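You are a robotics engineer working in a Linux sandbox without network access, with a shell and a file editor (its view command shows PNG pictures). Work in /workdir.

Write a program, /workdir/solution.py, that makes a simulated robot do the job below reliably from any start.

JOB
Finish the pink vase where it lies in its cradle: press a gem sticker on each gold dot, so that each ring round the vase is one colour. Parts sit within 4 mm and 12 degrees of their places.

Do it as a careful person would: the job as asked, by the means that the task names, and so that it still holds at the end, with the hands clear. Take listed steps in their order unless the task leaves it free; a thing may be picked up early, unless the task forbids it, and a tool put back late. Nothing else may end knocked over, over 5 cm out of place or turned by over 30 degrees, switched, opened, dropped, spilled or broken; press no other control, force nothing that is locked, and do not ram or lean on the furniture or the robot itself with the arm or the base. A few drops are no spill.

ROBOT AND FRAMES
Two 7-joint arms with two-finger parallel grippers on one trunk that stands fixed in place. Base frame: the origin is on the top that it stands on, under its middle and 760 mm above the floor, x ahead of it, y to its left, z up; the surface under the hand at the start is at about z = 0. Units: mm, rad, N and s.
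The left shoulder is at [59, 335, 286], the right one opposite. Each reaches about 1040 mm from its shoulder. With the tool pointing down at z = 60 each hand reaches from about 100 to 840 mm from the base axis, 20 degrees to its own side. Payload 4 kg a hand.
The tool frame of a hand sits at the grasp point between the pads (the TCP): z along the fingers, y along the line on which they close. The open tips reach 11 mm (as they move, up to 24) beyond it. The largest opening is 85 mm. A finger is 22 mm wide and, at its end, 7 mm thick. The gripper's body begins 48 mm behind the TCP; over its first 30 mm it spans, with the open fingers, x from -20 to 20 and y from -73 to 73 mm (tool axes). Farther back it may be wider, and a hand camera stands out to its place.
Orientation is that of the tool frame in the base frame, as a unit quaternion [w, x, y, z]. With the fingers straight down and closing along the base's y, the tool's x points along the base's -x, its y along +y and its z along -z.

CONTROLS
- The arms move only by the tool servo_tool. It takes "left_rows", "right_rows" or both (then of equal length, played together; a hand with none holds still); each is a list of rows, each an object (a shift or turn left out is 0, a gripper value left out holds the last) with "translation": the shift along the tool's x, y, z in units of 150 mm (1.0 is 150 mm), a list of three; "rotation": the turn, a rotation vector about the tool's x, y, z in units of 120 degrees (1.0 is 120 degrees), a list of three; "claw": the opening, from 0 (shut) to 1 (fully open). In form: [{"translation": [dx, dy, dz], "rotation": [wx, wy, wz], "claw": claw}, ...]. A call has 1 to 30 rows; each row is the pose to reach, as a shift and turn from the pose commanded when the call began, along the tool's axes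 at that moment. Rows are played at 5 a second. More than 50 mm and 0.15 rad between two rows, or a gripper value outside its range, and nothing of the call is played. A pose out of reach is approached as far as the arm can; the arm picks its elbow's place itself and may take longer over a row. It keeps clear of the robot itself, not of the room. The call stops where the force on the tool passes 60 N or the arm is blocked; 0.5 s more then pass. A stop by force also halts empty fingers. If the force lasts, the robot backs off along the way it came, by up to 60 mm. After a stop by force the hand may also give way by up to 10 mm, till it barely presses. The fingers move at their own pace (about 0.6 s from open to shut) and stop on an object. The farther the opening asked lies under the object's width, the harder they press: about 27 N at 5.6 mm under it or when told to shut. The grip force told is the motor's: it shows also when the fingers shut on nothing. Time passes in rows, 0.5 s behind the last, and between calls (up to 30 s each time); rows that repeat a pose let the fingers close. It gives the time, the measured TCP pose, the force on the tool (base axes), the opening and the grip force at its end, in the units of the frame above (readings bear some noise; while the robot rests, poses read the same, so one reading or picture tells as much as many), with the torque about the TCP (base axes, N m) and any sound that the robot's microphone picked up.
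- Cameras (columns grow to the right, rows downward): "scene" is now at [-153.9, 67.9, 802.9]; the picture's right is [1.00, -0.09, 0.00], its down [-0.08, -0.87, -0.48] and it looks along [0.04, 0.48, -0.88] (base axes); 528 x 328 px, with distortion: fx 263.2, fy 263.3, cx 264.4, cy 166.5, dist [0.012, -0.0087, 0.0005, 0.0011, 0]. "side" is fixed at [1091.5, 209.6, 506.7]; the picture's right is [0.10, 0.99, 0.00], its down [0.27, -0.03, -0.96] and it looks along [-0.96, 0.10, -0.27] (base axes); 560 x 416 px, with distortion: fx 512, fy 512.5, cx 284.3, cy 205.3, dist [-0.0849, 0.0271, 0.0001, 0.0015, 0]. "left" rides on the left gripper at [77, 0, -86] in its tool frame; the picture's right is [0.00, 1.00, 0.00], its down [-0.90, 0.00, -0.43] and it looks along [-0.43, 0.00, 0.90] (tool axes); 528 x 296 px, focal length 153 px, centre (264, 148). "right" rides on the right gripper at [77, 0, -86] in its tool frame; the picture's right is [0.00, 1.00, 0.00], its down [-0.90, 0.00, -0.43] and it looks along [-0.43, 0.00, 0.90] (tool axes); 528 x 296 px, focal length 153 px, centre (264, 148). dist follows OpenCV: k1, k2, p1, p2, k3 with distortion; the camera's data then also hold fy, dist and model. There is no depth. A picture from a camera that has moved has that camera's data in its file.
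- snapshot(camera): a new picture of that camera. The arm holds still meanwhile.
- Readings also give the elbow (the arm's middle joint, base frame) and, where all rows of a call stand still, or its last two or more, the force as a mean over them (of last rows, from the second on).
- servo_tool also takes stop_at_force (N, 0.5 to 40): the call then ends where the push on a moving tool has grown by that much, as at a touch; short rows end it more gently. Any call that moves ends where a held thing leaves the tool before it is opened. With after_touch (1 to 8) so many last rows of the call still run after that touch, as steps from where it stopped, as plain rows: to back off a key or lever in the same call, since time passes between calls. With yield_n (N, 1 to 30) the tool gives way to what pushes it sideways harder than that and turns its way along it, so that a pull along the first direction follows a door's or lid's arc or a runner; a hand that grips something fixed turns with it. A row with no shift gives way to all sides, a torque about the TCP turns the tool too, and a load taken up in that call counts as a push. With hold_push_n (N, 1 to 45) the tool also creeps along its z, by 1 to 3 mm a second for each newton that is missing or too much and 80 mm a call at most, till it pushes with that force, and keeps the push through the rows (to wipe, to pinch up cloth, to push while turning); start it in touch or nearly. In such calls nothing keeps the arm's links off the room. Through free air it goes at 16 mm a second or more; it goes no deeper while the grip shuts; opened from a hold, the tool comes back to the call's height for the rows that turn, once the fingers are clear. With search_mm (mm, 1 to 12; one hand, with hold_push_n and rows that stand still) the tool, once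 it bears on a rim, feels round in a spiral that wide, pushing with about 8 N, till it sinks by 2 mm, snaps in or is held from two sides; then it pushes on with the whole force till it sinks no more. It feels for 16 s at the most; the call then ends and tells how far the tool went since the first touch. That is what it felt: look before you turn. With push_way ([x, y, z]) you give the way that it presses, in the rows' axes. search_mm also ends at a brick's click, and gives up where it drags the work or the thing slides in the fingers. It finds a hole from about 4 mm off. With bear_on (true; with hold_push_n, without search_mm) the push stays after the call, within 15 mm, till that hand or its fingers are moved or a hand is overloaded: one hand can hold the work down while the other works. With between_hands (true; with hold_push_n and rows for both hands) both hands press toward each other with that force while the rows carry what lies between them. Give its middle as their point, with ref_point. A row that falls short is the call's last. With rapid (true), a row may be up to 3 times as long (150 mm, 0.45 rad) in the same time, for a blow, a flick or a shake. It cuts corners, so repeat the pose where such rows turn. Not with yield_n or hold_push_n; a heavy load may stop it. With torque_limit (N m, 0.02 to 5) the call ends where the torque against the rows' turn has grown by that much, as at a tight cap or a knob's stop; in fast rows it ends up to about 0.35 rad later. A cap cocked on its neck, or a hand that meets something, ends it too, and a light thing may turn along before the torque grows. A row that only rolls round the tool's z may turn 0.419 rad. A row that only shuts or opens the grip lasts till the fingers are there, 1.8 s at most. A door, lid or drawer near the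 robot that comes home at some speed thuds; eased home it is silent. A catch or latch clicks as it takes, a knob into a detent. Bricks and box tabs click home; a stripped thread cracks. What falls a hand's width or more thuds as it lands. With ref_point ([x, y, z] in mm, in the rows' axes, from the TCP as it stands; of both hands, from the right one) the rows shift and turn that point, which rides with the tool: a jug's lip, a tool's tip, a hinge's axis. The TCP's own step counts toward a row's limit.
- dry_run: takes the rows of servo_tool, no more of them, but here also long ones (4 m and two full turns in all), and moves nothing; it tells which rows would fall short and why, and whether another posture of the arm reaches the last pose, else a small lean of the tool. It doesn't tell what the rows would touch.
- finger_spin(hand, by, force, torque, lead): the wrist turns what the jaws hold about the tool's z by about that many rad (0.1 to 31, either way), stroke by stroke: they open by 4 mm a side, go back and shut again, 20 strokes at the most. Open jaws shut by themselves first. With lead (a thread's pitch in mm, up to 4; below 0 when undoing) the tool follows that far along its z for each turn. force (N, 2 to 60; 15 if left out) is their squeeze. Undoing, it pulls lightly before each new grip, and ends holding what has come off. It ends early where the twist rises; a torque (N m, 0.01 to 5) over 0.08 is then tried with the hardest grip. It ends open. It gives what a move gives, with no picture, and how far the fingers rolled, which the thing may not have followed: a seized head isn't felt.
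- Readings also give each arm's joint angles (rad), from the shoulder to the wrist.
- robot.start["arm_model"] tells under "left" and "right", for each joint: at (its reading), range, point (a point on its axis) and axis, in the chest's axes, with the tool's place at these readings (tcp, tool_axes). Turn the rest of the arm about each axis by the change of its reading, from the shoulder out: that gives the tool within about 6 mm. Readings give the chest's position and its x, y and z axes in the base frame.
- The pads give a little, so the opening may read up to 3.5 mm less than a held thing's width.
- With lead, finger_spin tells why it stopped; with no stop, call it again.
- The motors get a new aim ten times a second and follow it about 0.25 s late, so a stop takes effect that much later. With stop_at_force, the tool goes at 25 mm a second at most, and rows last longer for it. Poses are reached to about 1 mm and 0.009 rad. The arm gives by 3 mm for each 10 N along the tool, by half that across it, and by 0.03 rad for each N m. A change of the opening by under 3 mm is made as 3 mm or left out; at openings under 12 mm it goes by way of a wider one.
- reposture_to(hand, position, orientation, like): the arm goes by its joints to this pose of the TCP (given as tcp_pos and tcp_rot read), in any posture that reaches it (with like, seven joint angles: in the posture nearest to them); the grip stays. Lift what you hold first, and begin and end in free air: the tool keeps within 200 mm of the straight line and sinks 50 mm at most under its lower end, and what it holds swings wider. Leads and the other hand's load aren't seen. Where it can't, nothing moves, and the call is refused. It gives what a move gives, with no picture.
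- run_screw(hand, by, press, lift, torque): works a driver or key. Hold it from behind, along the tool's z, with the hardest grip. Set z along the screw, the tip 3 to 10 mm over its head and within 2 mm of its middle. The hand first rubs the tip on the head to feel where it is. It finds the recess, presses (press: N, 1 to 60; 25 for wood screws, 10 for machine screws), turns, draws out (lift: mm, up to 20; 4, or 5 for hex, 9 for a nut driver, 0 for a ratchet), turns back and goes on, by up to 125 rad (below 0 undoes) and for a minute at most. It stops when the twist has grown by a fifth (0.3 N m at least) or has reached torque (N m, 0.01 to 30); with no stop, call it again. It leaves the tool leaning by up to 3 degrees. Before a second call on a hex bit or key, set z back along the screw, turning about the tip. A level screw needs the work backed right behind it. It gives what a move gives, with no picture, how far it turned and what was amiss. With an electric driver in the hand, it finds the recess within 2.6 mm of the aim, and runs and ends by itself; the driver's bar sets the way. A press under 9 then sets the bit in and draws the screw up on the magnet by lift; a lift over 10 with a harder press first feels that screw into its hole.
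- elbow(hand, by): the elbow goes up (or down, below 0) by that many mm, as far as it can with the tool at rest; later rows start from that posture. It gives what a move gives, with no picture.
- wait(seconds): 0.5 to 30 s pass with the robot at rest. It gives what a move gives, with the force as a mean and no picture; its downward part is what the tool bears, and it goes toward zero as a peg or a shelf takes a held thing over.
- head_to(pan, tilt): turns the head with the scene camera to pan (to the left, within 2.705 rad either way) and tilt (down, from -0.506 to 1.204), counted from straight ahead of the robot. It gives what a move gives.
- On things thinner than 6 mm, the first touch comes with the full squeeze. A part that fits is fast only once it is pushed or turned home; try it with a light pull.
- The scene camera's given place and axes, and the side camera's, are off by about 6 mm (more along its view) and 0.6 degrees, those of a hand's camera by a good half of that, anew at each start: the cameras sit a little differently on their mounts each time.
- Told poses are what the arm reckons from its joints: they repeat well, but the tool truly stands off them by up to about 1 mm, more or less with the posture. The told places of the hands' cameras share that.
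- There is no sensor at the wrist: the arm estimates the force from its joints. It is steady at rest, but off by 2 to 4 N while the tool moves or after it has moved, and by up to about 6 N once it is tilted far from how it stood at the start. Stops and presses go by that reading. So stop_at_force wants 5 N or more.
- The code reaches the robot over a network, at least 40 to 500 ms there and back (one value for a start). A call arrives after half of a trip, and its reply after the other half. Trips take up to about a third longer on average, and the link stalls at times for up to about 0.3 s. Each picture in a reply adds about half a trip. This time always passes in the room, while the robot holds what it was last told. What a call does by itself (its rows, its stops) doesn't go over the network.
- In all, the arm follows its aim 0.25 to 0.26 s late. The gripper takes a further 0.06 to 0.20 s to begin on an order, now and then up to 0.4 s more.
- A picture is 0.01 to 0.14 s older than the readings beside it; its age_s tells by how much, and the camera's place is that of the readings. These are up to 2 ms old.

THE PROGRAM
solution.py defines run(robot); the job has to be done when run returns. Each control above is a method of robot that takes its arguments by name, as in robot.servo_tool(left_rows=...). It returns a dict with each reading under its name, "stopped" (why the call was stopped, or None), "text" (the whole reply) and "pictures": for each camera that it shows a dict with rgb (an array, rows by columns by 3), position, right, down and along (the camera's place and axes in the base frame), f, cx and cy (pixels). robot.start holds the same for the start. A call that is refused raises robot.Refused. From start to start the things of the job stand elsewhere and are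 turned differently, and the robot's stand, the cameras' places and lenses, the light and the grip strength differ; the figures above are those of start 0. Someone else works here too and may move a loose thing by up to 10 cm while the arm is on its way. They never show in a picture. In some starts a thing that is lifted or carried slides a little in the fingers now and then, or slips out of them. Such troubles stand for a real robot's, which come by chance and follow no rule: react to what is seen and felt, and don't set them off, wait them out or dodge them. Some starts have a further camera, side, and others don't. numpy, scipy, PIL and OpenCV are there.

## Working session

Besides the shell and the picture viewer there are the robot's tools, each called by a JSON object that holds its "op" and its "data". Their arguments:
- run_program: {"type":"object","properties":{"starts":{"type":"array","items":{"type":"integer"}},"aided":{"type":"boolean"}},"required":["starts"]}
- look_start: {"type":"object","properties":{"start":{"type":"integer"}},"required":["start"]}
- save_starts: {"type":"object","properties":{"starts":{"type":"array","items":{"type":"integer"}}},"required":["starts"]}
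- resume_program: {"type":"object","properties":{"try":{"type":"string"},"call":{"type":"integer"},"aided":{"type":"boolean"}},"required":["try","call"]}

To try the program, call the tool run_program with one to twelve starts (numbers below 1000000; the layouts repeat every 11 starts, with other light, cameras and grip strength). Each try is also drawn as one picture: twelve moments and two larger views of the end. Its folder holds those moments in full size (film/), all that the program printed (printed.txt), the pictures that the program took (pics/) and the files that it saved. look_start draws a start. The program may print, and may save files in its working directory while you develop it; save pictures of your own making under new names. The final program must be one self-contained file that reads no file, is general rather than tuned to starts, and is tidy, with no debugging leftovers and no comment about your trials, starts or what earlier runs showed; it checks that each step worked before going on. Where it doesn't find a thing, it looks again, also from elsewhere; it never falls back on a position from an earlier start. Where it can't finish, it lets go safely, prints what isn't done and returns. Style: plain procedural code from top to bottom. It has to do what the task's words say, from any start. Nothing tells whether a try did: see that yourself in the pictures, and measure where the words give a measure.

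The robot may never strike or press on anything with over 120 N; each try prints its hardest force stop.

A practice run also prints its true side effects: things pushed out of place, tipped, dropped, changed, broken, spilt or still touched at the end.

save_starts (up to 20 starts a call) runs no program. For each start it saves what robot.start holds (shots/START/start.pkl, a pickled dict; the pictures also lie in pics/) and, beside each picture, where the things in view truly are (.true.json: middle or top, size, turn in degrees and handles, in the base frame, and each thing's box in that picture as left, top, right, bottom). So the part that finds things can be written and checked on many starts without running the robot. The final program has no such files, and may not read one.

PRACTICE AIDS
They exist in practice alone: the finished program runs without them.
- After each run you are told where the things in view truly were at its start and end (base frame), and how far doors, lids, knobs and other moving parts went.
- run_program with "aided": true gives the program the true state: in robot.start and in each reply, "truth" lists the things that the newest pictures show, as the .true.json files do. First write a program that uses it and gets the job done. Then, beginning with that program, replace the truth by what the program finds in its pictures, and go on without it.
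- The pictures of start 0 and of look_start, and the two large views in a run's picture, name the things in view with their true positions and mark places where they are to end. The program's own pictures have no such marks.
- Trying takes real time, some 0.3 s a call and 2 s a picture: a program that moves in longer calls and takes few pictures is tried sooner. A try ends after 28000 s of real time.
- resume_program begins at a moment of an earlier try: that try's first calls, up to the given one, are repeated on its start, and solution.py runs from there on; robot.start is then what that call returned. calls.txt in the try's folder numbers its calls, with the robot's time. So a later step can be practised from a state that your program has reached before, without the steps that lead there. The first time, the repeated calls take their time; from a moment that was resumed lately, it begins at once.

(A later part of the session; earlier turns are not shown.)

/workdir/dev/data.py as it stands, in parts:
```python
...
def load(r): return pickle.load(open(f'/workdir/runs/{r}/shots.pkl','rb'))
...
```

View /workdir/dev/z.png

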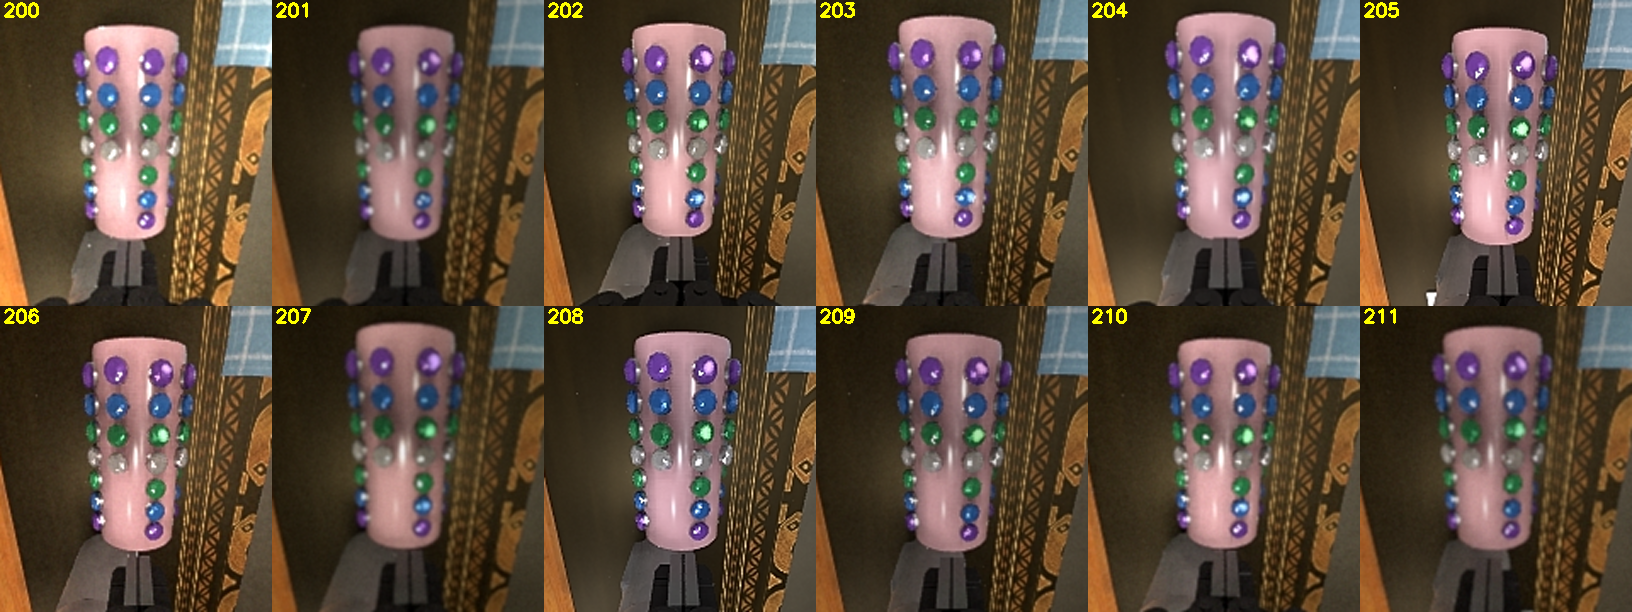

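View /workdir/runs/040_start207/film.png

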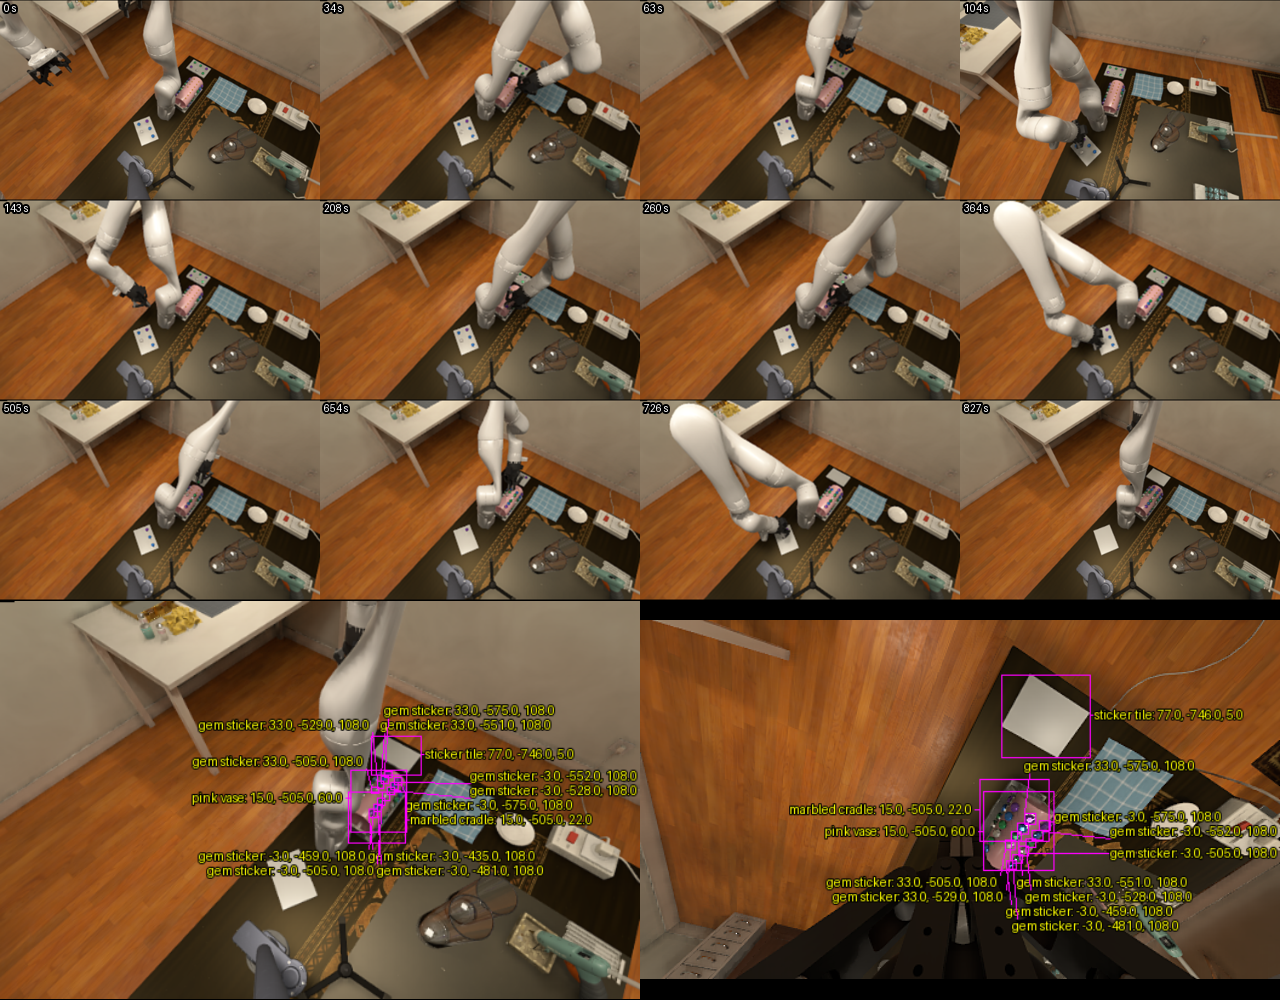

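{"op": "run_program", "data": {"starts": [3011,4523,7790,12346,28461,50502,91817,130004,271828,404041,618034,987654], "aided": false}}

```text
start 3011: the program ran to its end; ended at 723 s after 469 calls; force stops 0; side effects: none; picture: runs/041_start3011/film.png
truly, at the start (base frame, mm): gem sticker middle [101.0, -705.0, 14.0], turned 89.0 degrees; gem sticker middle [55.0, -197.0, 14.0], turned 71.0 degrees; gem sticker middle [100.0, -755.0, 14.0], turned 89.0 degrees; gem sticker middle [71.0, -150.0, 14.0], turned 71.0 degrees; gem sticker middle [7.0, -703.0, 14.0], turned 89.0 degrees; gem sticker middle [10.0, -181.0, 14.0], turned 71.0 degrees; gem sticker middle [6.0, -753.0, 14.0], turned 89.0 degrees; gem sticker middle [99.0, -212.0, 14.0], turned 71.0 degrees; gem sticker middle [115.0, -165.0, 14.0], turned 71.0 degrees; gem sticker middle [53.0, -754.0, 14.0], turned 89.0 degrees; gem sticker middle [54.0, -704.0, 14.0], turned 89.0 degrees; pink vase middle [15.0, -505.0, 60.0], turned 90.0 degrees
truly, at the end (base frame, mm): gem sticker middle [33.0, -575.0, 108.0], turned 77.0 degrees; gem sticker middle [34.0, -551.0, 108.0], turned -74.0 degrees; gem sticker middle [-3.0, -529.0, 108.0], turned 77.0 degrees; gem sticker middle [33.0, -504.0, 108.0], turned -61.0 degrees; gem sticker middle [34.0, -529.0, 108.0], turned 99.0 degrees; gem sticker middle [-3.0, -458.0, 108.0], turned -162.0 degrees; gem sticker middle [-2.0, -574.0, 108.0], turned 99.0 degrees; gem sticker middle [-3.0, -434.0, 108.0], turned -92.0 degrees; gem sticker middle [-3.0, -552.0, 108.0], turned -93.0 degrees; gem sticker middle [-2.0, -481.0, 108.0], turned 91.0 degrees; gem sticker middle [-3.0, -505.0, 108.0], turned 87.0 degrees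; pink vase middle [15.0, -505.0, 60.0], turned 90.0 degrees; sticker tile middle [54.0, -729.0, 5.0], turned 89.0 degrees; marbled cradle middle [15.0, -505.0, 22.0], turned 90.0 degrees
truly, parts that move: tripod leg turns from 0 (shut) to 62 (open) degrees: -0 at the start, -0 to -0 on the way, -0 at the end; tripod leg turns from 0 (shut) to 62 (open) degrees: -0 at the start, -0 to -0 on the way, -0 at the end; tripod leg turns from 0 (shut) to 62 (open) degrees: -0 at the start, -0 to -0 on the way, -0 at the end; tripod leg turns from 0 (shut) to 62 (open) degrees: -0 at the start, -0 to -0 on the way, -0 at the end
Done: each gold dot has its gem.

start 4523: the program ran to its end; ended at 629 s after 441 calls; force stops 0; side effects: none; picture: runs/041_start4523/film.png
truly, at the start (base frame, mm): gem sticker middle [-9.0, 710.0, 14.0], turned -88.0 degrees; gem sticker middle [79.0, 197.0, 14.0], turned -85.0 degrees; gem sticker middle [-11.0, 760.0, 14.0], turned -88.0 degrees; gem sticker middle [83.0, 147.0, 14.0], turned -85.0 degrees; gem sticker middle [85.0, 714.0, 14.0], turned -88.0 degrees; gem sticker middle [125.0, 201.0, 14.0], turned -85.0 degrees; gem sticker middle [83.0, 763.0, 14.0], turned -88.0 degrees; gem sticker middle [32.0, 193.0, 14.0], turned -85.0 degrees; gem sticker middle [36.0, 144.0, 14.0], turned -85.0 degrees; gem sticker middle [36.0, 762.0, 14.0], turned -88.0 degrees; gem sticker middle [38.0, 712.0, 14.0], turned -88.0 degrees; table tripod middle [264.0, 84.0, 67.0], turned 8.0 degrees; tripod leg middle [336.0, 94.0, 26.0], turned to -0.0 degrees (shut 0.0, open 62.0); medium vase middle [429.0, 388.0, 96.0], turned -90.0 degrees; tripod leg middle [237.0, 18.0, 26.0], turned to -0.0 degrees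 (shut 0.0, open 62.0); tall vase middle [394.0, 297.0, 113.0], turned -90.0 degrees
truly, at the end (base frame, mm): gem sticker middle [103.0, 575.0, 108.0], turned -102.0 degrees; gem sticker middle [66.0, 551.0, 108.0], turned 77.0 degrees; gem sticker middle [103.0, 482.0, 108.0], turned -104.0 degrees; gem sticker middle [103.0, 506.0, 108.0], turned 54.0 degrees; gem sticker middle [103.0, 530.0, 108.0], turned -77.0 degrees; gem sticker middle [103.0, 457.0, 108.0], turned 76.0 degrees; gem sticker middle [104.0, 434.0, 108.0], turned -82.0 degrees; gem sticker middle [67.0, 576.0, 108.0], turned 152.0 degrees; gem sticker middle [103.0, 552.0, 108.0], turned 48.0 degrees; gem sticker middle [67.0, 527.0, 108.0], turned -97.0 degrees; gem sticker middle [67.0, 505.0, 108.0], turned -92.0 degrees; pink vase middle [85.0, 505.0, 60.0], turned -90.0 degrees; polishing cloth middle [278.0, 683.0, 1.0], its own corners [[171.0, 780.0, 1.0], [179.0, 582.0, 1.0], [378.0, 590.0, 1.0], [370.0, 787.0, 1.0]], 100% lying open; marbled cradle middle [85.0, 505.0, 22.0], turned -90.0 degrees; sticker tile middle [37.0, 737.0, 5.0], turned -88.0 degrees; medium vase middle [429.0, 388.0, 96.0], turned -90.0 degrees
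truly, parts that move: tripod leg turns from 0 (shut) to 62 (open) degrees: -0 at the start, -0 to -0 on the way, -0 at the end; tripod leg turns from 0 (shut) to 62 (open) degrees: -0 at the start, -0 to -0 on the way, -0 at the end; loaded glue stick slides from 0 (shut) to 95 (open) mm: 0 at the start, 0 to 0 on the way, 0 at the end; tripod leg turns from 0 (shut) to 62 (open) degrees: -0 at the start, -0 to -0 on the way, -0 at the end; tripod leg turns from 0 (shut) to 62 (open) degrees: -0 at the start, -0 to -0 on the way, -0 at the end
Done: each gold dot has its gem.

start 7790: the program ran to its end; ended at 642 s after 442 calls; force stops 0; side effects: none; picture: runs/041_start7790/film.png
truly, at the start (base frame, mm): gem sticker middle [-9.0, 710.0, 14.0], turned -88.0 degrees; gem sticker middle [79.0, 197.0, 14.0], turned -85.0 degrees; gem sticker middle [-11.0, 760.0, 14.0], turned -88.0 degrees; gem sticker middle [83.0, 147.0, 14.0], turned -85.0 degrees; gem sticker middle [85.0, 714.0, 14.0], turned -88.0 degrees; gem sticker middle [125.0, 201.0, 14.0], turned -85.0 degrees; gem sticker middle [83.0, 763.0, 14.0], turned -88.0 degrees; gem sticker middle [32.0, 193.0, 14.0], turned -85.0 degrees; gem sticker middle [36.0, 144.0, 14.0], turned -85.0 degrees; gem sticker middle [36.0, 762.0, 14.0], turned -88.0 degrees; gem sticker middle [38.0, 712.0, 14.0], turned -88.0 degrees; medium vase middle [429.0, 388.0, 96.0], turned -90.0 degrees; table tripod middle [264.0, 84.0, 67.0], turned 8.0 degrees; tripod leg middle [336.0, 94.0, 26.0], turned to -0.0 degrees (shut 0.0, open 62.0); gem dish middle [455.0, 700.0, 12.0], turned -90.0 degrees; tripod leg middle [237.0, 18.0, 26.0], turned to -0.0 degrees (shut 0.0, open 62.0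)
truly, at the end (base frame, mm): gem sticker middle [67.0, 574.0, 108.0], turned -105.0 degrees; gem sticker middle [103.0, 551.0, 108.0], turned 76.0 degrees; gem sticker middle [104.0, 482.0, 108.0], turned -104.0 degrees; gem sticker middle [67.0, 505.0, 108.0], turned 61.0 degrees; gem sticker middle [104.0, 527.0, 108.0], turned -83.0 degrees; gem sticker middle [104.0, 456.0, 108.0], turned 76.0 degrees; gem sticker middle [103.0, 434.0, 108.0], turned -79.0 degrees; gem sticker middle [104.0, 574.0, 108.0], turned 152.0 degrees; gem sticker middle [68.0, 553.0, 108.0], turned 47.0 degrees; gem sticker middle [67.0, 527.0, 108.0], turned -92.0 degrees; gem sticker middle [104.0, 506.0, 108.0], turned -93.0 degrees; pink vase middle [85.0, 505.0, 60.0], turned -90.0 degrees; polishing cloth middle [278.0, 683.0, 1.0], its own corners [[171.0, 780.0, 1.0], [179.0, 582.0, 1.0], [378.0, 590.0, 1.0], [370.0, 787.0, 1.0]], 100% lying open; marbled cradle middle [85.0, 505.0, 22.0], turned -90.0 degrees; sticker tile middle [38.0, 737.0, 5.0], turned -88.0 degrees; medium vase middle [429.0, 388.0, 96.0], turned -90.0 degrees
truly, parts that move: tripod leg turns from 0 (shut) to 62 (open) degrees: -0 at the start, -0 to -0 on the way, -0 at the end; tripod leg turns from 0 (shut) to 62 (open) degrees: -0 at the start, -0 to -0 on the way, -0 at the end; loaded glue stick slides from 0 (shut) to 95 (open) mm: 0 at the start, 0 to 0 on the way, 0 at the end; tripod leg turns from 0 (shut) to 62 (open) degrees: -0 at the start, -0 to -0 on the way, -0 at the end; tripod leg turns from 0 (shut) to 62 (open) degrees: -0 at the start, -0 to -0 on the way, -0 at the end
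Done: each gold dot has its gem.

start 12346: the program ran to its end; ended at 696 s after 464 calls; force stops 0; side effects: none; picture: runs/041_start12346/film.png
truly, at the start (base frame, mm): gem sticker middle [148.0, -706.0, 14.0], turned 86.0 degrees; gem sticker middle [64.0, -212.0, 14.0], turned 96.0 degrees; gem sticker middle [144.0, -755.0, 14.0], turned 86.0 degrees; gem sticker middle [59.0, -163.0, 14.0], turned 96.0 degrees; gem sticker middle [54.0, -699.0, 14.0], turned 86.0 degrees; gem sticker middle [17.0, -217.0, 14.0], turned 96.0 degrees; gem sticker middle [50.0, -748.0, 14.0], turned 86.0 degrees; gem sticker middle [111.0, -207.0, 14.0], turned 96.0 degrees; gem sticker middle [106.0, -158.0, 14.0], turned 96.0 degrees; gem sticker middle [97.0, -752.0, 14.0], turned 86.0 degrees; gem sticker middle [101.0, -702.0, 14.0], turned 86.0 degrees
truly, at the end (base frame, mm): gem sticker middle [-4.0, -434.0, 108.0], turned 76.0 degrees; gem sticker middle [33.0, -551.0, 108.0], turned -49.0 degrees; gem sticker middle [-4.0, -530.0, 107.0], turned 75.0 degrees; gem sticker middle [-3.0, -506.0, 108.0], turned -45.0 degrees; gem sticker middle [33.0, -528.0, 108.0], turned 86.0 degrees; gem sticker middle [-3.0, -458.0, 108.0], turned -133.0 degrees; gem sticker middle [33.0, -574.0, 108.0], turned 76.0 degrees; gem sticker middle [-4.0, -575.0, 108.0], turned -64.0 degrees; gem sticker middle [-3.0, -551.0, 108.0], turned -53.0 degrees; gem sticker middle [-3.0, -481.0, 108.0], turned 76.0 degrees; gem sticker middle [33.0, -505.0, 108.0], turned 76.0 degrees; pink vase middle [15.0, -505.0, 60.0], turned 90.0 degrees; sticker tile middle [98.0, -727.0, 5.0], turned 86.0 degrees; marbled cradle middle [15.0, -505.0, 22.0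], turned 90.0 degrees
truly, parts that move: tripod leg turns from 0 (shut) to 62 (open) degrees: -0 at the start, -0 to -0 on the way, -0 at the end; tripod leg turns from 0 (shut) to 62 (open) degrees: -0 at the start, -0 to -0 on the way, -0 at the end; tripod leg turns from 0 (shut) to 62 (open) degrees: -0 at the start, -0 to -0 on the way, -0 at the end; tripod leg turns from 0 (shut) to 62 (open) degrees: -0 at the start, -0 to -0 on the way, -0 at the end
Done: each gold dot has its gem.

start 28461: the program ran to its end; ended at 745 s after 470 calls; force stops 0; side effects: none; picture: runs/041_start28461/film.png
truly, at the start (base frame, mm): gem sticker middle [147.0, -706.0, 14.0], turned 86.0 degrees; gem sticker middle [64.0, -212.0, 14.0], turned 96.0 degrees; gem sticker middle [144.0, -756.0, 14.0], turned 86.0 degrees; gem sticker middle [59.0, -163.0, 14.0], turned 96.0 degrees; gem sticker middle [54.0, -699.0, 14.0], turned 86.0 degrees; gem sticker middle [17.0, -217.0, 14.0], turned 96.0 degrees; gem sticker middle [50.0, -748.0, 14.0], turned 86.0 degrees; gem sticker middle [111.0, -207.0, 14.0], turned 96.0 degrees; gem sticker middle [106.0, -158.0, 14.0], turned 96.0 degrees; gem sticker middle [97.0, -752.0, 14.0], turned 86.0 degrees; gem sticker middle [101.0, -702.0, 14.0], turned 86.0 degrees; pink vase middle [15.0, -505.0, 60.0], turned 90.0 degrees; sticker tile middle [99.0, -727.0, 5.0], turned 86.0 degrees; marbled cradle middle [15.0, -505.0, 22.0], turned 90.0 degrees
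truly, at the end (base frame, mm): gem sticker middle [32.0, -577.0, 108.0], turned 76.0 degrees; gem sticker middle [-4.0, -457.0, 108.0], turned -48.0 degrees; gem sticker middle [-4.0, -527.0, 108.0], turned 75.0 degrees; gem sticker middle [33.0, -505.0, 108.0], turned -47.0 degrees; gem sticker middle [33.0, -528.0, 108.0], turned 85.0 degrees; gem sticker middle [-3.0, -552.0, 108.0], turned -133.0 degrees; gem sticker middle [-4.0, -435.0, 108.0], turned 84.0 degrees; gem sticker middle [-3.0, -575.0, 108.0], turned -76.0 degrees; gem sticker middle [33.0, -553.0, 108.0], turned -53.0 degrees; gem sticker middle [-4.0, -482.0, 108.0], turned 76.0 degrees; gem sticker middle [-3.0, -505.0, 108.0], turned 76.0 degrees; pink vase middle [15.0, -505.0, 60.0], turned 90.0 degrees; sticker tile middle [98.0, -727.0, 5.0], turned 86.0 degrees; marbled cradle middle [15.0, -505.0, 22.0], turned 90.0 degrees
truly, parts that move: tripod leg turns from 0 (shut) to 62 (open) degrees: -0 at the start, -0 to -0 on the way, -0 at the end; tripod leg turns from 0 (shut) to 62 (open) degrees: -0 at the start, -0 to -0 on the way, -0 at the end; tripod leg turns from 0 (shut) to 62 (open) degrees: -0 at the start, -0 to -0 on the way, -0 at the end; tripod leg turns from 0 (shut) to 62 (open) degrees: -0 at the start, -0 to -0 on the way, -0 at the end
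Done: each gold dot has its gem.

start 50502: the program ran to its end; ended at 688 s after 448 calls; force stops 0; side effects: none; picture: runs/041_start50502/film.png
truly, at the start (base frame, mm): gem sticker middle [134.0, -706.0, 14.0], turned 85.0 degrees; gem sticker middle [62.0, -189.0, 14.0], turned 124.0 degrees; gem sticker middle [130.0, -756.0, 14.0], turned 85.0 degrees; gem sticker middle [34.0, -147.0, 14.0], turned 124.0 degrees; gem sticker middle [40.0, -698.0, 14.0], turned 85.0 degrees; gem sticker middle [22.0, -215.0, 14.0], turned 124.0 degrees; gem sticker middle [36.0, -748.0, 14.0], turned 85.0 degrees; gem sticker middle [101.0, -163.0, 14.0], turned 124.0 degrees; gem sticker middle [73.0, -121.0, 14.0], turned 124.0 degrees; gem sticker middle [83.0, -752.0, 14.0], turned 85.0 degrees; gem sticker middle [87.0, -702.0, 14.0], turned 85.0 degrees
truly, at the end (base frame, mm): gem sticker middle [33.0, -575.0, 108.0], turned 76.0 degrees; gem sticker middle [-4.0, -551.0, 108.0], turned -24.0 degrees; gem sticker middle [-4.0, -528.0, 108.0], turned 77.0 degrees; gem sticker middle [-4.0, -506.0, 108.0], turned -8.0 degrees; gem sticker middle [34.0, -529.0, 108.0], turned 88.0 degrees; gem sticker middle [-4.0, -456.0, 107.0], turned -104.0 degrees; gem sticker middle [-4.0, -435.0, 108.0], turned 87.0 degrees; gem sticker middle [-4.0, -575.0, 107.0], turned -29.0 degrees; gem sticker middle [33.0, -550.0, 108.0], turned -16.0 degrees; gem sticker middle [-4.0, -481.0, 108.0], turned 76.0 degrees; gem sticker middle [33.0, -505.0, 108.0], turned 77.0 degrees; pink vase middle [15.0, -505.0, 60.0], turned 90.0 degrees; sticker tile middle [84.0, -727.0, 5.0], turned 85.0 degrees; marbled cradle middle [15.0, -505.0, 22.0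], turned 90.0 degrees
truly, parts that move: tripod leg turns from 0 (shut) to 62 (open) degrees: -0 at the start, -0 to -0 on the way, -0 at the end; tripod leg turns from 0 (shut) to 62 (open) degrees: -0 at the start, -0 to -0 on the way, -0 at the end; tripod leg turns from 0 (shut) to 62 (open) degrees: -0 at the start, -0 to -0 on the way, -0 at the end; tripod leg turns from 0 (shut) to 62 (open) degrees: -0 at the start, -0 to -0 on the way, -0 at the end
Done: each gold dot has its gem.

start 91817: the program ran to its end; ended at 754 s after 450 calls; force stops 0; side effects: none; picture: runs/041_start91817/film.png
truly, at the start (base frame, mm): gem sticker middle [5.0, 717.0, 14.0], turned -98.0 degrees; gem sticker middle [54.0, 210.0, 14.0], turned -65.0 degrees; gem sticker middle [12.0, 766.0, 14.0], turned -98.0 degrees; gem sticker middle [75.0, 164.0, 14.0], turned -65.0 degrees; gem sticker middle [98.0, 704.0, 14.0], turned -98.0 degrees; gem sticker middle [97.0, 229.0, 14.0], turned -65.0 degrees; gem sticker middle [105.0, 754.0, 14.0], turned -98.0 degrees; gem sticker middle [11.0, 190.0, 14.0], turned -65.0 degrees; gem sticker middle [32.0, 144.0, 14.0], turned -65.0 degrees; gem sticker middle [58.0, 760.0, 14.0], turned -98.0 degrees; gem sticker middle [52.0, 710.0, 14.0], turned -98.0 degrees; table tripod middle [264.0, 84.0, 67.0], turned 8.0 degrees; tripod leg middle [336.0, 94.0, 26.0], turned to -0.0 degrees (shut 0.0, open 62.0); tripod leg middle [237.0, 18.0, 26.0], turned to -0.0 degrees (shut 0.0, open 62.0); medium vase middle [429.0, 388.0, 96.0], turned -90.0 degrees; tripod leg middle [221.0, 141.0, 26.0], turned to -0.0 degrees (shut 0.0, open 62.0)
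truly, at the end (base frame, mm): gem sticker middle [104.0, 434.0, 108.0], turned -104.0 degrees; gem sticker middle [104.0, 551.0, 108.0], turned 65.0 degrees; gem sticker middle [67.0, 528.0, 108.0], turned -102.0 degrees; gem sticker middle [66.0, 504.0, 108.0], turned 75.0 degrees; gem sticker middle [103.0, 481.0, 108.0], turned -110.0 degrees; gem sticker middle [103.0, 457.0, 108.0], turned 98.0 degrees; gem sticker middle [105.0, 576.0, 107.0], turned -90.0 degrees; gem sticker middle [66.0, 575.0, 107.0], turned 177.0 degrees; gem sticker middle [67.0, 552.0, 108.0], turned 67.0 degrees; gem sticker middle [103.0, 529.0, 108.0], turned -104.0 degrees; gem sticker middle [103.0, 505.0, 108.0], turned -104.0 degrees; pink vase middle [85.0, 505.0, 60.0], turned -90.0 degrees; polishing cloth middle [278.0, 683.0, 1.0], its own corners [[171.0, 780.0, 1.0], [179.0, 582.0, 1.0], [378.0, 590.0, 1.0], [370.0, 787.0, 1.0]], 100% lying open; marbled cradle middle [85.0, 505.0, 22.0], turned -90.0 degrees; sticker tile middle [55.0, 735.0, 5.0], turned -97.0 degrees; medium vase middle [429.0, 388.0, 96.0], turned -90.0 degrees
truly, parts that move: tripod leg turns from 0 (shut) to 62 (open) degrees: -0 at the start, -0 to -0 on the way, -0 at the end; tripod leg turns from 0 (shut) to 62 (open) degrees: -0 at the start, -0 to -0 on the way, -0 at the end; tripod leg turns from 0 (shut) to 62 (open) degrees: -0 at the start, -0 to -0 on the way, -0 at the end; loaded glue stick slides from 0 (shut) to 95 (open) mm: 0 at the start, 0 to 0 on the way, 0 at the end; tripod leg turns from 0 (shut) to 62 (open) degrees: -0 at the start, -0 to -0 on the way, -0 at the end
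Done: each gold dot has its gem.

start 130004: the program ran to its end; ended at 735 s after 435 calls; force stops 0; side effects: none; picture: runs/041_start130004/film.png
truly, at the start (base frame, mm): gem sticker middle [20.0, 706.0, 14.0], turned -94.0 degrees; gem sticker middle [96.0, 220.0, 14.0], turned -102.0 degrees; gem sticker middle [23.0, 756.0, 14.0], turned -94.0 degrees; gem sticker middle [85.0, 171.0, 14.0], turned -102.0 degrees; gem sticker middle [113.0, 700.0, 14.0], turned -94.0 degrees; gem sticker middle [142.0, 210.0, 14.0], turned -102.0 degrees; gem sticker middle [117.0, 750.0, 14.0], turned -94.0 degrees; gem sticker middle [50.0, 230.0, 14.0], turned -102.0 degrees; gem sticker middle [39.0, 181.0, 14.0], turned -102.0 degrees; gem sticker middle [70.0, 753.0, 14.0], turned -94.0 degrees; gem sticker middle [66.0, 703.0, 14.0], turned -94.0 degrees; table tripod middle [264.0, 84.0, 67.0], turned 8.0 degrees; tripod leg middle [336.0, 94.0, 26.0], turned to -0.0 degrees (shut 0.0, open 62.0); medium vase middle [429.0, 388.0, 96.0], turned -90.0 degrees; tripod leg middle [237.0, 18.0, 26.0], turned to -0.0 degrees (shut 0.0, open 62.0); tripod leg middle [221.0, 141.0, 26.0], turned to -0.0 degrees (shut 0.0, open 62.0)
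truly, at the end (base frame, mm): gem sticker middle [67.0, 575.0, 108.0], turned -105.0 degrees; gem sticker middle [104.0, 552.0, 107.0], turned 56.0 degrees; gem sticker middle [103.0, 528.0, 108.0], turned -105.0 degrees; gem sticker middle [104.0, 506.0, 108.0], turned 46.0 degrees; gem sticker middle [104.0, 480.0, 108.0], turned -84.0 degrees; gem sticker middle [104.0, 458.0, 108.0], turned 47.0 degrees; gem sticker middle [104.0, 434.0, 108.0], turned -76.0 degrees; gem sticker middle [104.0, 575.0, 108.0], turned 47.0 degrees; gem sticker middle [67.0, 551.0, 108.0], turned 141.0 degrees; gem sticker middle [67.0, 527.0, 108.0], turned -95.0 degrees; gem sticker middle [67.0, 504.0, 108.0], turned -116.0 degrees; pink vase middle [85.0, 505.0, 60.0], turned -90.0 degrees; polishing cloth middle [278.0, 683.0, 1.0], its own corners [[171.0, 780.0, 1.0], [179.0, 582.0, 1.0], [378.0, 590.0, 1.0], [370.0, 787.0, 1.0]], 100% lying open; marbled cradle middle [85.0, 505.0, 22.0], turned -90.0 degrees; sticker tile middle [69.0, 728.0, 5.0], turned -94.0 degrees; medium vase middle [429.0, 388.0, 96.0], turned -90.0 degrees
truly, parts that move: tripod leg turns from 0 (shut) to 62 (open) degrees: -0 at the start, -0 to -0 on the way, -0 at the end; tripod leg turns from 0 (shut) to 62 (open) degrees: -0 at the start, -0 to -0 on the way, -0 at the end; tripod leg turns from 0 (shut) to 62 (open) degrees: -0 at the start, -0 to -0 on the way, -0 at the end; loaded glue stick slides from 0 (shut) to 95 (open) mm: 0 at the start, 0 to 0 on the way, 0 at the end; glue gun trigger turns from 0 (shut) to 20 (open) degrees: -0 at the start, -0 to -0 on the way, -0 at the end; tripod leg turns from 0 (shut) to 62 (open) degrees: -0 at the start, -0 to -0 on the way, -0 at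 the end
Done: each gold dot has its gem.

start 271828: the program ran to its end; ended at 665 s after 460 calls; force stops 0; side effects: none; picture: runs/041_start271828/film.png
truly, at the start (base frame, mm): gem sticker middle [29.0, 708.0, 14.0], turned -96.0 degrees; gem sticker middle [46.0, 238.0, 14.0], turned -87.0 degrees; gem sticker middle [35.0, 757.0, 14.0], turned -96.0 degrees; gem sticker middle [48.0, 188.0, 14.0], turned -87.0 degrees; gem sticker middle [123.0, 697.0, 14.0], turned -96.0 degrees; gem sticker middle [93.0, 240.0, 14.0], turned -87.0 degrees; gem sticker middle [128.0, 747.0, 14.0], turned -96.0 degrees; gem sticker middle [-1.0, 235.0, 14.0], turned -87.0 degrees; gem sticker middle [1.0, 185.0, 14.0], turned -87.0 degrees; gem sticker middle [82.0, 752.0, 14.0], turned -96.0 degrees; gem sticker middle [76.0, 703.0, 14.0], turned -96.0 degrees; table tripod middle [264.0, 84.0, 67.0], turned 8.0 degrees; tripod leg middle [336.0, 94.0, 26.0], turned to -0.0 degrees (shut 0.0, open 62.0); medium vase middle [429.0, 388.0, 96.0], turned -90.0 degrees; tripod leg middle [237.0, 18.0, 26.0], turned to -0.0 degrees (shut 0.0, open 62.0); tall vase middle [394.0, 297.0, 113.0], turned -90.0 degrees
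truly, at the end (base frame, mm): gem sticker middle [104.0, 576.0, 108.0], turned -105.0 degrees; gem sticker middle [67.0, 550.0, 108.0], turned 151.0 degrees; gem sticker middle [103.0, 482.0, 108.0], turned -104.0 degrees; gem sticker middle [104.0, 504.0, 108.0], turned 46.0 degrees; gem sticker middle [104.0, 528.0, 108.0], turned -86.0 degrees; gem sticker middle [103.0, 550.0, 108.0], turned 75.0 degrees; gem sticker middle [67.0, 576.0, 108.0], turned -86.0 degrees; gem sticker middle [103.0, 434.0, 108.0], turned 132.0 degrees; gem sticker middle [104.0, 457.0, 108.0], turned 133.0 degrees; gem sticker middle [67.0, 527.0, 108.0], turned -107.0 degrees; gem sticker middle [68.0, 505.0, 108.0], turned -97.0 degrees; pink vase middle [85.0, 505.0, 60.0], turned -90.0 degrees; polishing cloth middle [278.0, 683.0, 1.0], its own corners [[171.0, 780.0, 1.0], [179.0, 582.0, 1.0], [378.0, 590.0, 1.0], [370.0, 787.0, 1.0]], 100% lying open; marbled cradle middle [85.0, 505.0, 22.0], turned -90.0 degrees; sticker tile middle [79.0, 727.0, 5.0], turned -96.0 degrees; medium vase middle [429.0, 388.0, 96.0], turned -90.0 degrees
truly, parts that move: tripod leg turns from 0 (shut) to 62 (open) degrees: -0 at the start, -0 to -0 on the way, -0 at the end; tripod leg turns from 0 (shut) to 62 (open) degrees: -0 at the start, -0 to -0 on the way, -0 at the end; loaded glue stick slides from 0 (shut) to 95 (open) mm: 0 at the start, 0 to 0 on the way, 0 at the end; tripod leg turns from 0 (shut) to 62 (open) degrees: -0 at the start, -0 to -0 on the way, -0 at the end; tripod leg turns from 0 (shut) to 62 (open) degrees: -0 at the start, -0 to -0 on the way, -0 at the end
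Done: each gold dot has its gem.

start 404041: the program ran to its end; ended at 742 s after 453 calls; force stops 0; side effects: none; picture: runs/041_start404041/film.png
truly, at the start (base frame, mm): gem sticker middle [5.0, 717.0, 14.0], turned -98.0 degrees; gem sticker middle [54.0, 210.0, 14.0], turned -65.0 degrees; gem sticker middle [12.0, 766.0, 14.0], turned -98.0 degrees; gem sticker middle [75.0, 164.0, 14.0], turned -65.0 degrees; gem sticker middle [98.0, 704.0, 14.0], turned -98.0 degrees; gem sticker middle [97.0, 229.0, 14.0], turned -65.0 degrees; gem sticker middle [105.0, 754.0, 14.0], turned -98.0 degrees; gem sticker middle [11.0, 190.0, 14.0], turned -65.0 degrees; gem sticker middle [32.0, 144.0, 14.0], turned -65.0 degrees; gem sticker middle [58.0, 760.0, 14.0], turned -98.0 degrees; gem sticker middle [52.0, 710.0, 14.0], turned -98.0 degrees; table tripod middle [264.0, 84.0, 67.0], turned 8.0 degrees; tripod leg middle [336.0, 94.0, 26.0], turned to -0.0 degrees (shut 0.0, open 62.0); medium vase middle [429.0, 388.0, 96.0], turned -90.0 degrees; tripod leg middle [237.0, 18.0, 26.0], turned to -0.0 degrees (shut 0.0, open 62.0); tall vase middle [394.0, 297.0, 113.0], turned -90.0 degrees
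truly, at the end (base frame, mm): gem sticker middle [104.0, 435.0, 108.0], turned -105.0 degrees; gem sticker middle [103.0, 457.0, 108.0], turned 86.0 degrees; gem sticker middle [67.0, 528.0, 108.0], turned -104.0 degrees; gem sticker middle [67.0, 504.0, 108.0], turned 75.0 degrees; gem sticker middle [103.0, 529.0, 108.0], turned -94.0 degrees; gem sticker middle [103.0, 551.0, 108.0], turned 103.0 degrees; gem sticker middle [104.0, 576.0, 108.0], turned -94.0 degrees; gem sticker middle [67.0, 574.0, 108.0], turned 178.0 degrees; gem sticker middle [67.0, 552.0, 108.0], turned 68.0 degrees; gem sticker middle [103.0, 481.0, 108.0], turned -104.0 degrees; gem sticker middle [103.0, 505.0, 108.0], turned -104.0 degrees; pink vase middle [85.0, 505.0, 60.0], turned -90.0 degrees; polishing cloth middle [278.0, 683.0, 1.0], its own corners [[171.0, 780.0, 1.0], [179.0, 582.0, 1.0], [378.0, 590.0, 1.0], [370.0, 787.0, 1.0]], 100% lying open; marbled cradle middle [85.0, 505.0, 22.0], turned -90.0 degrees; sticker tile middle [55.0, 735.0, 5.0], turned -97.0 degrees; medium vase middle [429.0, 388.0, 96.0], turned -90.0 degrees
truly, parts that move: tripod leg turns from 0 (shut) to 62 (open) degrees: -0 at the start, -0 to -0 on the way, -0 at the end; tripod leg turns from 0 (shut) to 62 (open) degrees: -0 at the start, -0 to -0 on the way, -0 at the end; tripod leg turns from 0 (shut) to 62 (open) degrees: -0 at the start, -0 to -0 on the way, -0 at the end; loaded glue stick slides from 0 (shut) to 95 (open) mm: 0 at the start, 0 to 0 on the way, 0 at the end; tripod leg turns from 0 (shut) to 62 (open) degrees: -0 at the start, -0 to -0 on the way, -0 at the end
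Done: each gold dot has its gem.

start 618034: the program ran to its end; ended at 684 s after 477 calls; force stops 0; side effects: none; picture: runs/041_start618034/film.png
truly, at the start (base frame, mm): gem sticker middle [-14.0, 719.0, 14.0], turned -99.0 degrees; gem sticker middle [112.0, 212.0, 14.0], turned -121.0 degrees; gem sticker middle [-6.0, 769.0, 14.0], turned -99.0 degrees; gem sticker middle [86.0, 170.0, 14.0], turned -121.0 degrees; gem sticker middle [79.0, 705.0, 14.0], turned -99.0 degrees; gem sticker middle [152.0, 188.0, 14.0], turned -121.0 degrees; gem sticker middle [87.0, 754.0, 14.0], turned -99.0 degrees; gem sticker middle [72.0, 237.0, 14.0], turned -121.0 degrees; gem sticker middle [46.0, 194.0, 14.0], turned -121.0 degrees; gem sticker middle [41.0, 761.0, 14.0], turned -99.0 degrees; gem sticker middle [33.0, 712.0, 14.0], turned -99.0 degrees; table tripod middle [264.0, 84.0, 67.0], turned 8.0 degrees; medium vase middle [429.0, 388.0, 96.0], turned -90.0 degrees; tripod leg middle [336.0, 94.0, 26.0], turned to -0.0 degrees (shut 0.0, open 62.0); tall vase middle [394.0, 297.0, 113.0], turned -90.0 degrees; tripod leg middle [237.0, 18.0, 26.0], turned to -0.0 degrees (shut 0.0, open 62.0)
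truly, at the end (base frame, mm): gem sticker middle [67.0, 576.0, 108.0], turned -104.0 degrees; gem sticker middle [103.0, 551.0, 108.0], turned 41.0 degrees; gem sticker middle [104.0, 528.0, 108.0], turned -105.0 degrees; gem sticker middle [67.0, 505.0, 108.0], turned 39.0 degrees; gem sticker middle [67.0, 528.0, 108.0], turned -104.0 degrees; gem sticker middle [67.0, 552.0, 108.0], turned 26.0 degrees; gem sticker middle [103.0, 575.0, 108.0], turned -104.0 degrees; gem sticker middle [103.0, 433.0, 108.0], turned 42.0 degrees; gem sticker middle [103.0, 457.0, 108.0], turned 16.0 degrees; gem sticker middle [103.0, 480.0, 108.0], turned -104.0 degrees; gem sticker middle [104.0, 505.0, 108.0], turned -104.0 degrees; pink vase middle [85.0, 505.0, 60.0], turned -90.0 degrees; polishing cloth middle [278.0, 683.0, 1.0], its own corners [[171.0, 780.0, 1.0], [179.0, 582.0, 1.0], [378.0, 590.0, 1.0], [370.0, 787.0, 1.0]], 100% lying open; marbled cradle middle [85.0, 505.0, 22.0], turned -90.0 degrees; sticker tile middle [37.0, 737.0, 5.0], turned -99.0 degrees; medium vase middle [429.0, 388.0, 96.0], turned -90.0 degrees
truly, parts that move: tripod leg turns from 0 (shut) to 62 (open) degrees: -0 at the start, -0 to -0 on the way, -0 at the end; tripod leg turns from 0 (shut) to 62 (open) degrees: -0 at the start, -0 to -0 on the way, -0 at the end; tripod leg turns from 0 (shut) to 62 (open) degrees: -0 at the start, -0 to -0 on the way, -0 at the end; tripod leg turns from 0 (shut) to 62 (open) degrees: -0 at the start, -0 to -0 on the way, -0 at the end
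Done: each gold dot has its gem.

start 987654: the program ran to its end; ended at 950 s after 509 calls; force stops 0; side effects: none; picture: runs/041_start987654/film.png
truly, at the start (base frame, mm): gem sticker middle [101.0, -705.0, 14.0], turned 89.0 degrees; gem sticker middle [55.0, -197.0, 14.0], turned 71.0 degrees; gem sticker middle [100.0, -755.0, 14.0], turned 89.0 degrees; gem sticker middle [71.0, -150.0, 14.0], turned 71.0 degrees; gem sticker middle [7.0, -703.0, 14.0], turned 89.0 degrees; gem sticker middle [10.0, -181.0, 14.0], turned 71.0 degrees; gem sticker middle [6.0, -753.0, 14.0], turned 89.0 degrees; gem sticker middle [99.0, -212.0, 14.0], turned 71.0 degrees; gem sticker middle [115.0, -165.0, 14.0], turned 71.0 degrees; gem sticker middle [53.0, -754.0, 14.0], turned 89.0 degrees; gem sticker middle [54.0, -704.0, 14.0], turned 89.0 degrees
truly, at the end (base frame, mm): gem sticker middle [-3.0, -576.0, 108.0], turned 76.0 degrees; gem sticker middle [-3.0, -459.0, 108.0], turned -77.0 degrees; gem sticker middle [-3.0, -482.0, 108.0], turned 76.0 degrees; gem sticker middle [-3.0, -505.0, 108.0], turned -61.0 degrees; gem sticker middle [-3.0, -528.0, 108.0], turned 104.0 degrees; gem sticker middle [33.0, -552.0, 108.0], turned -163.0 degrees; gem sticker middle [-3.0, -433.0, 108.0], turned 100.0 degrees; gem sticker middle [34.0, -575.0, 108.0], turned -92.0 degrees; gem sticker middle [-2.0, -552.0, 108.0], turned -92.0 degrees; gem sticker middle [33.0, -527.0, 108.0], turned 89.0 degrees; gem sticker middle [33.0, -503.0, 108.0], turned 90.0 degrees; pink vase middle [15.0, -505.0, 60.0], turned 90.0 degrees; sticker tile middle [53.0, -729.0, 5.0], turned 89.0 degrees; marbled cradle middle [15.0, -505.0, 22.0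], turned 90.0 degrees
truly, parts that move: tripod leg turns from 0 (shut) to 62 (open) degrees: -0 at the start, -0 to -0 on the way, -0 at the end; tripod leg turns from 0 (shut) to 62 (open) degrees: -0 at the start, -0 to -0 on the way, -0 at the end; tripod leg turns from 0 (shut) to 62 (open) degrees: -0 at the start, -0 to -0 on the way, -0 at the end; tripod leg turns from 0 (shut) to 62 (open) degrees: -0 at the start, -0 to -0 on the way, -0 at the end
Left for later: a gem could not be taken.
Done: each gold dot has its gem.
```

```bash
cd /workdir; cmp solution.py dev/final_v7.py && echo same; head -c 500 runs/041_start987654/calls.txt; echo; python - <<'E'
import glob,cv2,json,os,numpy as np
ims=[]
for s in [3011, 4523, 7790, 12346, 28461, 50502, 91817, 130004, 271828, 404041, 618034, 987654]:
    fs=sorted(f for f in glob.glob(f'runs/041_start{s}/pics/*.png') if 'scene' not in f and 'side' not in f)
    im=cv2.imread(fs[-6])[20:200,184:344]
    im=cv2.resize(im,None,fx=1.4,fy=1.4,interpolation=cv2.INTER_CUBIC); cv2.putText(im,str(s),(3,16),0,.6,(0,255,255),2); ims.append(im)
cv2.imwrite('dev/z.png',np.vstack([np.hstack(ims[:6]),np.hstack(ims[6:])]))
for f in sorted(glob.glob('runs/041_start987654/pics/*right.json')):
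    j=json.load(open(f)); print(os.path.basename(f)[:3], np.round(j['position']).astype(int).tolist(), end=' | ')
E
```

```text
same
1 0.3 s snapshot
2 1.8 s servo_tool
3 6.3 s servo_tool
4 7.7 s servo_tool
5 15.8 s reposture_to
6 18.0 s servo_tool
7 21.7 s servo_tool
8 22.0 s snapshot
9 24.3 s servo_tool
10 24.7 s snapshot
11 27.0 s servo_tool
12 27.4 s snapshot
13 30.9 s servo_tool
14 31.3 s snapshot
15 34.6 s servo_tool
16 36.8 s elbow
17 37.2 s snapshot
18 40.2 s servo_tool
19 40.5 s snapshot
20 43.6 s servo_tool
21 43.9 s snapshot
22 47.4 s servo_tool
23 47.8 s snapshot
24 49.3 s wait
25 51.8 s servo_tool
26 56.2 s repos
000 [302, -441, 419] | 011 [-6, -567, 382] | 013 [-2, -593, 342] | 016 [16, -549, 342] | 018 [79, -530, 302] | 022 [-70, -554, 255] | 025 [17, -584, 237] | 027 [102, -550, 255] | 030 [-47, -532, 302] | 037 [120, -762, 237] | 040 [61, -791, 251] | 042 [2, -764, 236] | 048 [10, -137, 221] | 051 [69, -117, 234] | 056 [127, -142, 221] | 063 [-6, -854, 126] | 082 [-46, -537, 211] | 099 [-32, -537, 176] | 102 [-47, -537, 210] | 106 [130, -115, 111] | 124 [-41, -570, 198] | 140 [-26, -569, 163] | 143 [-40, -570, 197] | 146 [110, -857, 125] | 160 [-46, -584, 210] | 179 [-31, -583, 176] | 182 [-46, -583, 211] | 184 [51, -807, 125] | 201 [74, -608, 211] | 217 [60, -606, 177] | 220 [74, -606, 211] | 224 [147, -82, 117] | 229 [148, -82, 116] | 236 [148, -83, 117] | 243 [52, -856, 125] | 256 [74, -631, 211] | 272 [61, -630, 176] | 275 [74, -630, 210] | 278 [-7, -804, 125] | 291 [-46, -630, 211] | 308 [-31, -630, 176] | 311 [-46, -630, 210] | 316 [-86, -135, 118] | 330 [72, -659, 205] | 345 [59, -658, 170] | 349 [72, -659, 204] | 352 [147, -69, 126] | 365 [-46, -654, 210] | 382 [-32, -654, 177] | 386 [-46, -653, 211] | 389 [133, -109, 115] | 405 [70, -684, 201]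 | 419 [57, -684, 167] | 422 [70, -684, 201] | 424 [112, -807, 125] | 438 [-46, -677, 211] | 456 [-32, -676, 176] | 459 [-46, -677, 211] | 464 [-5, -571, 383] | 466 [-6, -593, 342] | 468 [12, -550, 343] | 470 [75, -531, 303] | 473 [-73, -556, 255] | 475 [13, -584, 237] | 478 [97, -552, 256] | 480 [-51, -533, 303] | 485 [119, -763, 237] | 487 [61, -790, 252] | 489 [1, -762, 237] | 494 [9, -137, 221] | 497 [70, -118, 235] | 500 [127, -142, 221] | 502 [149, -83, 125] | 515 [-40, -608, 212] | 517 [-49, -608, 235] | 533 [-27, -608, 177] | 536 [-40, -608, 212] | 542 [-6, -572, 382] | 544 [-5, -593, 343] | 546 [14, -550, 342] | 548 [76, -532, 303] | 551 [-72, -555, 256] | 553 [14, -584, 237] | 555 [99, -552, 255] | 557 [-49, -533, 302] | 
```

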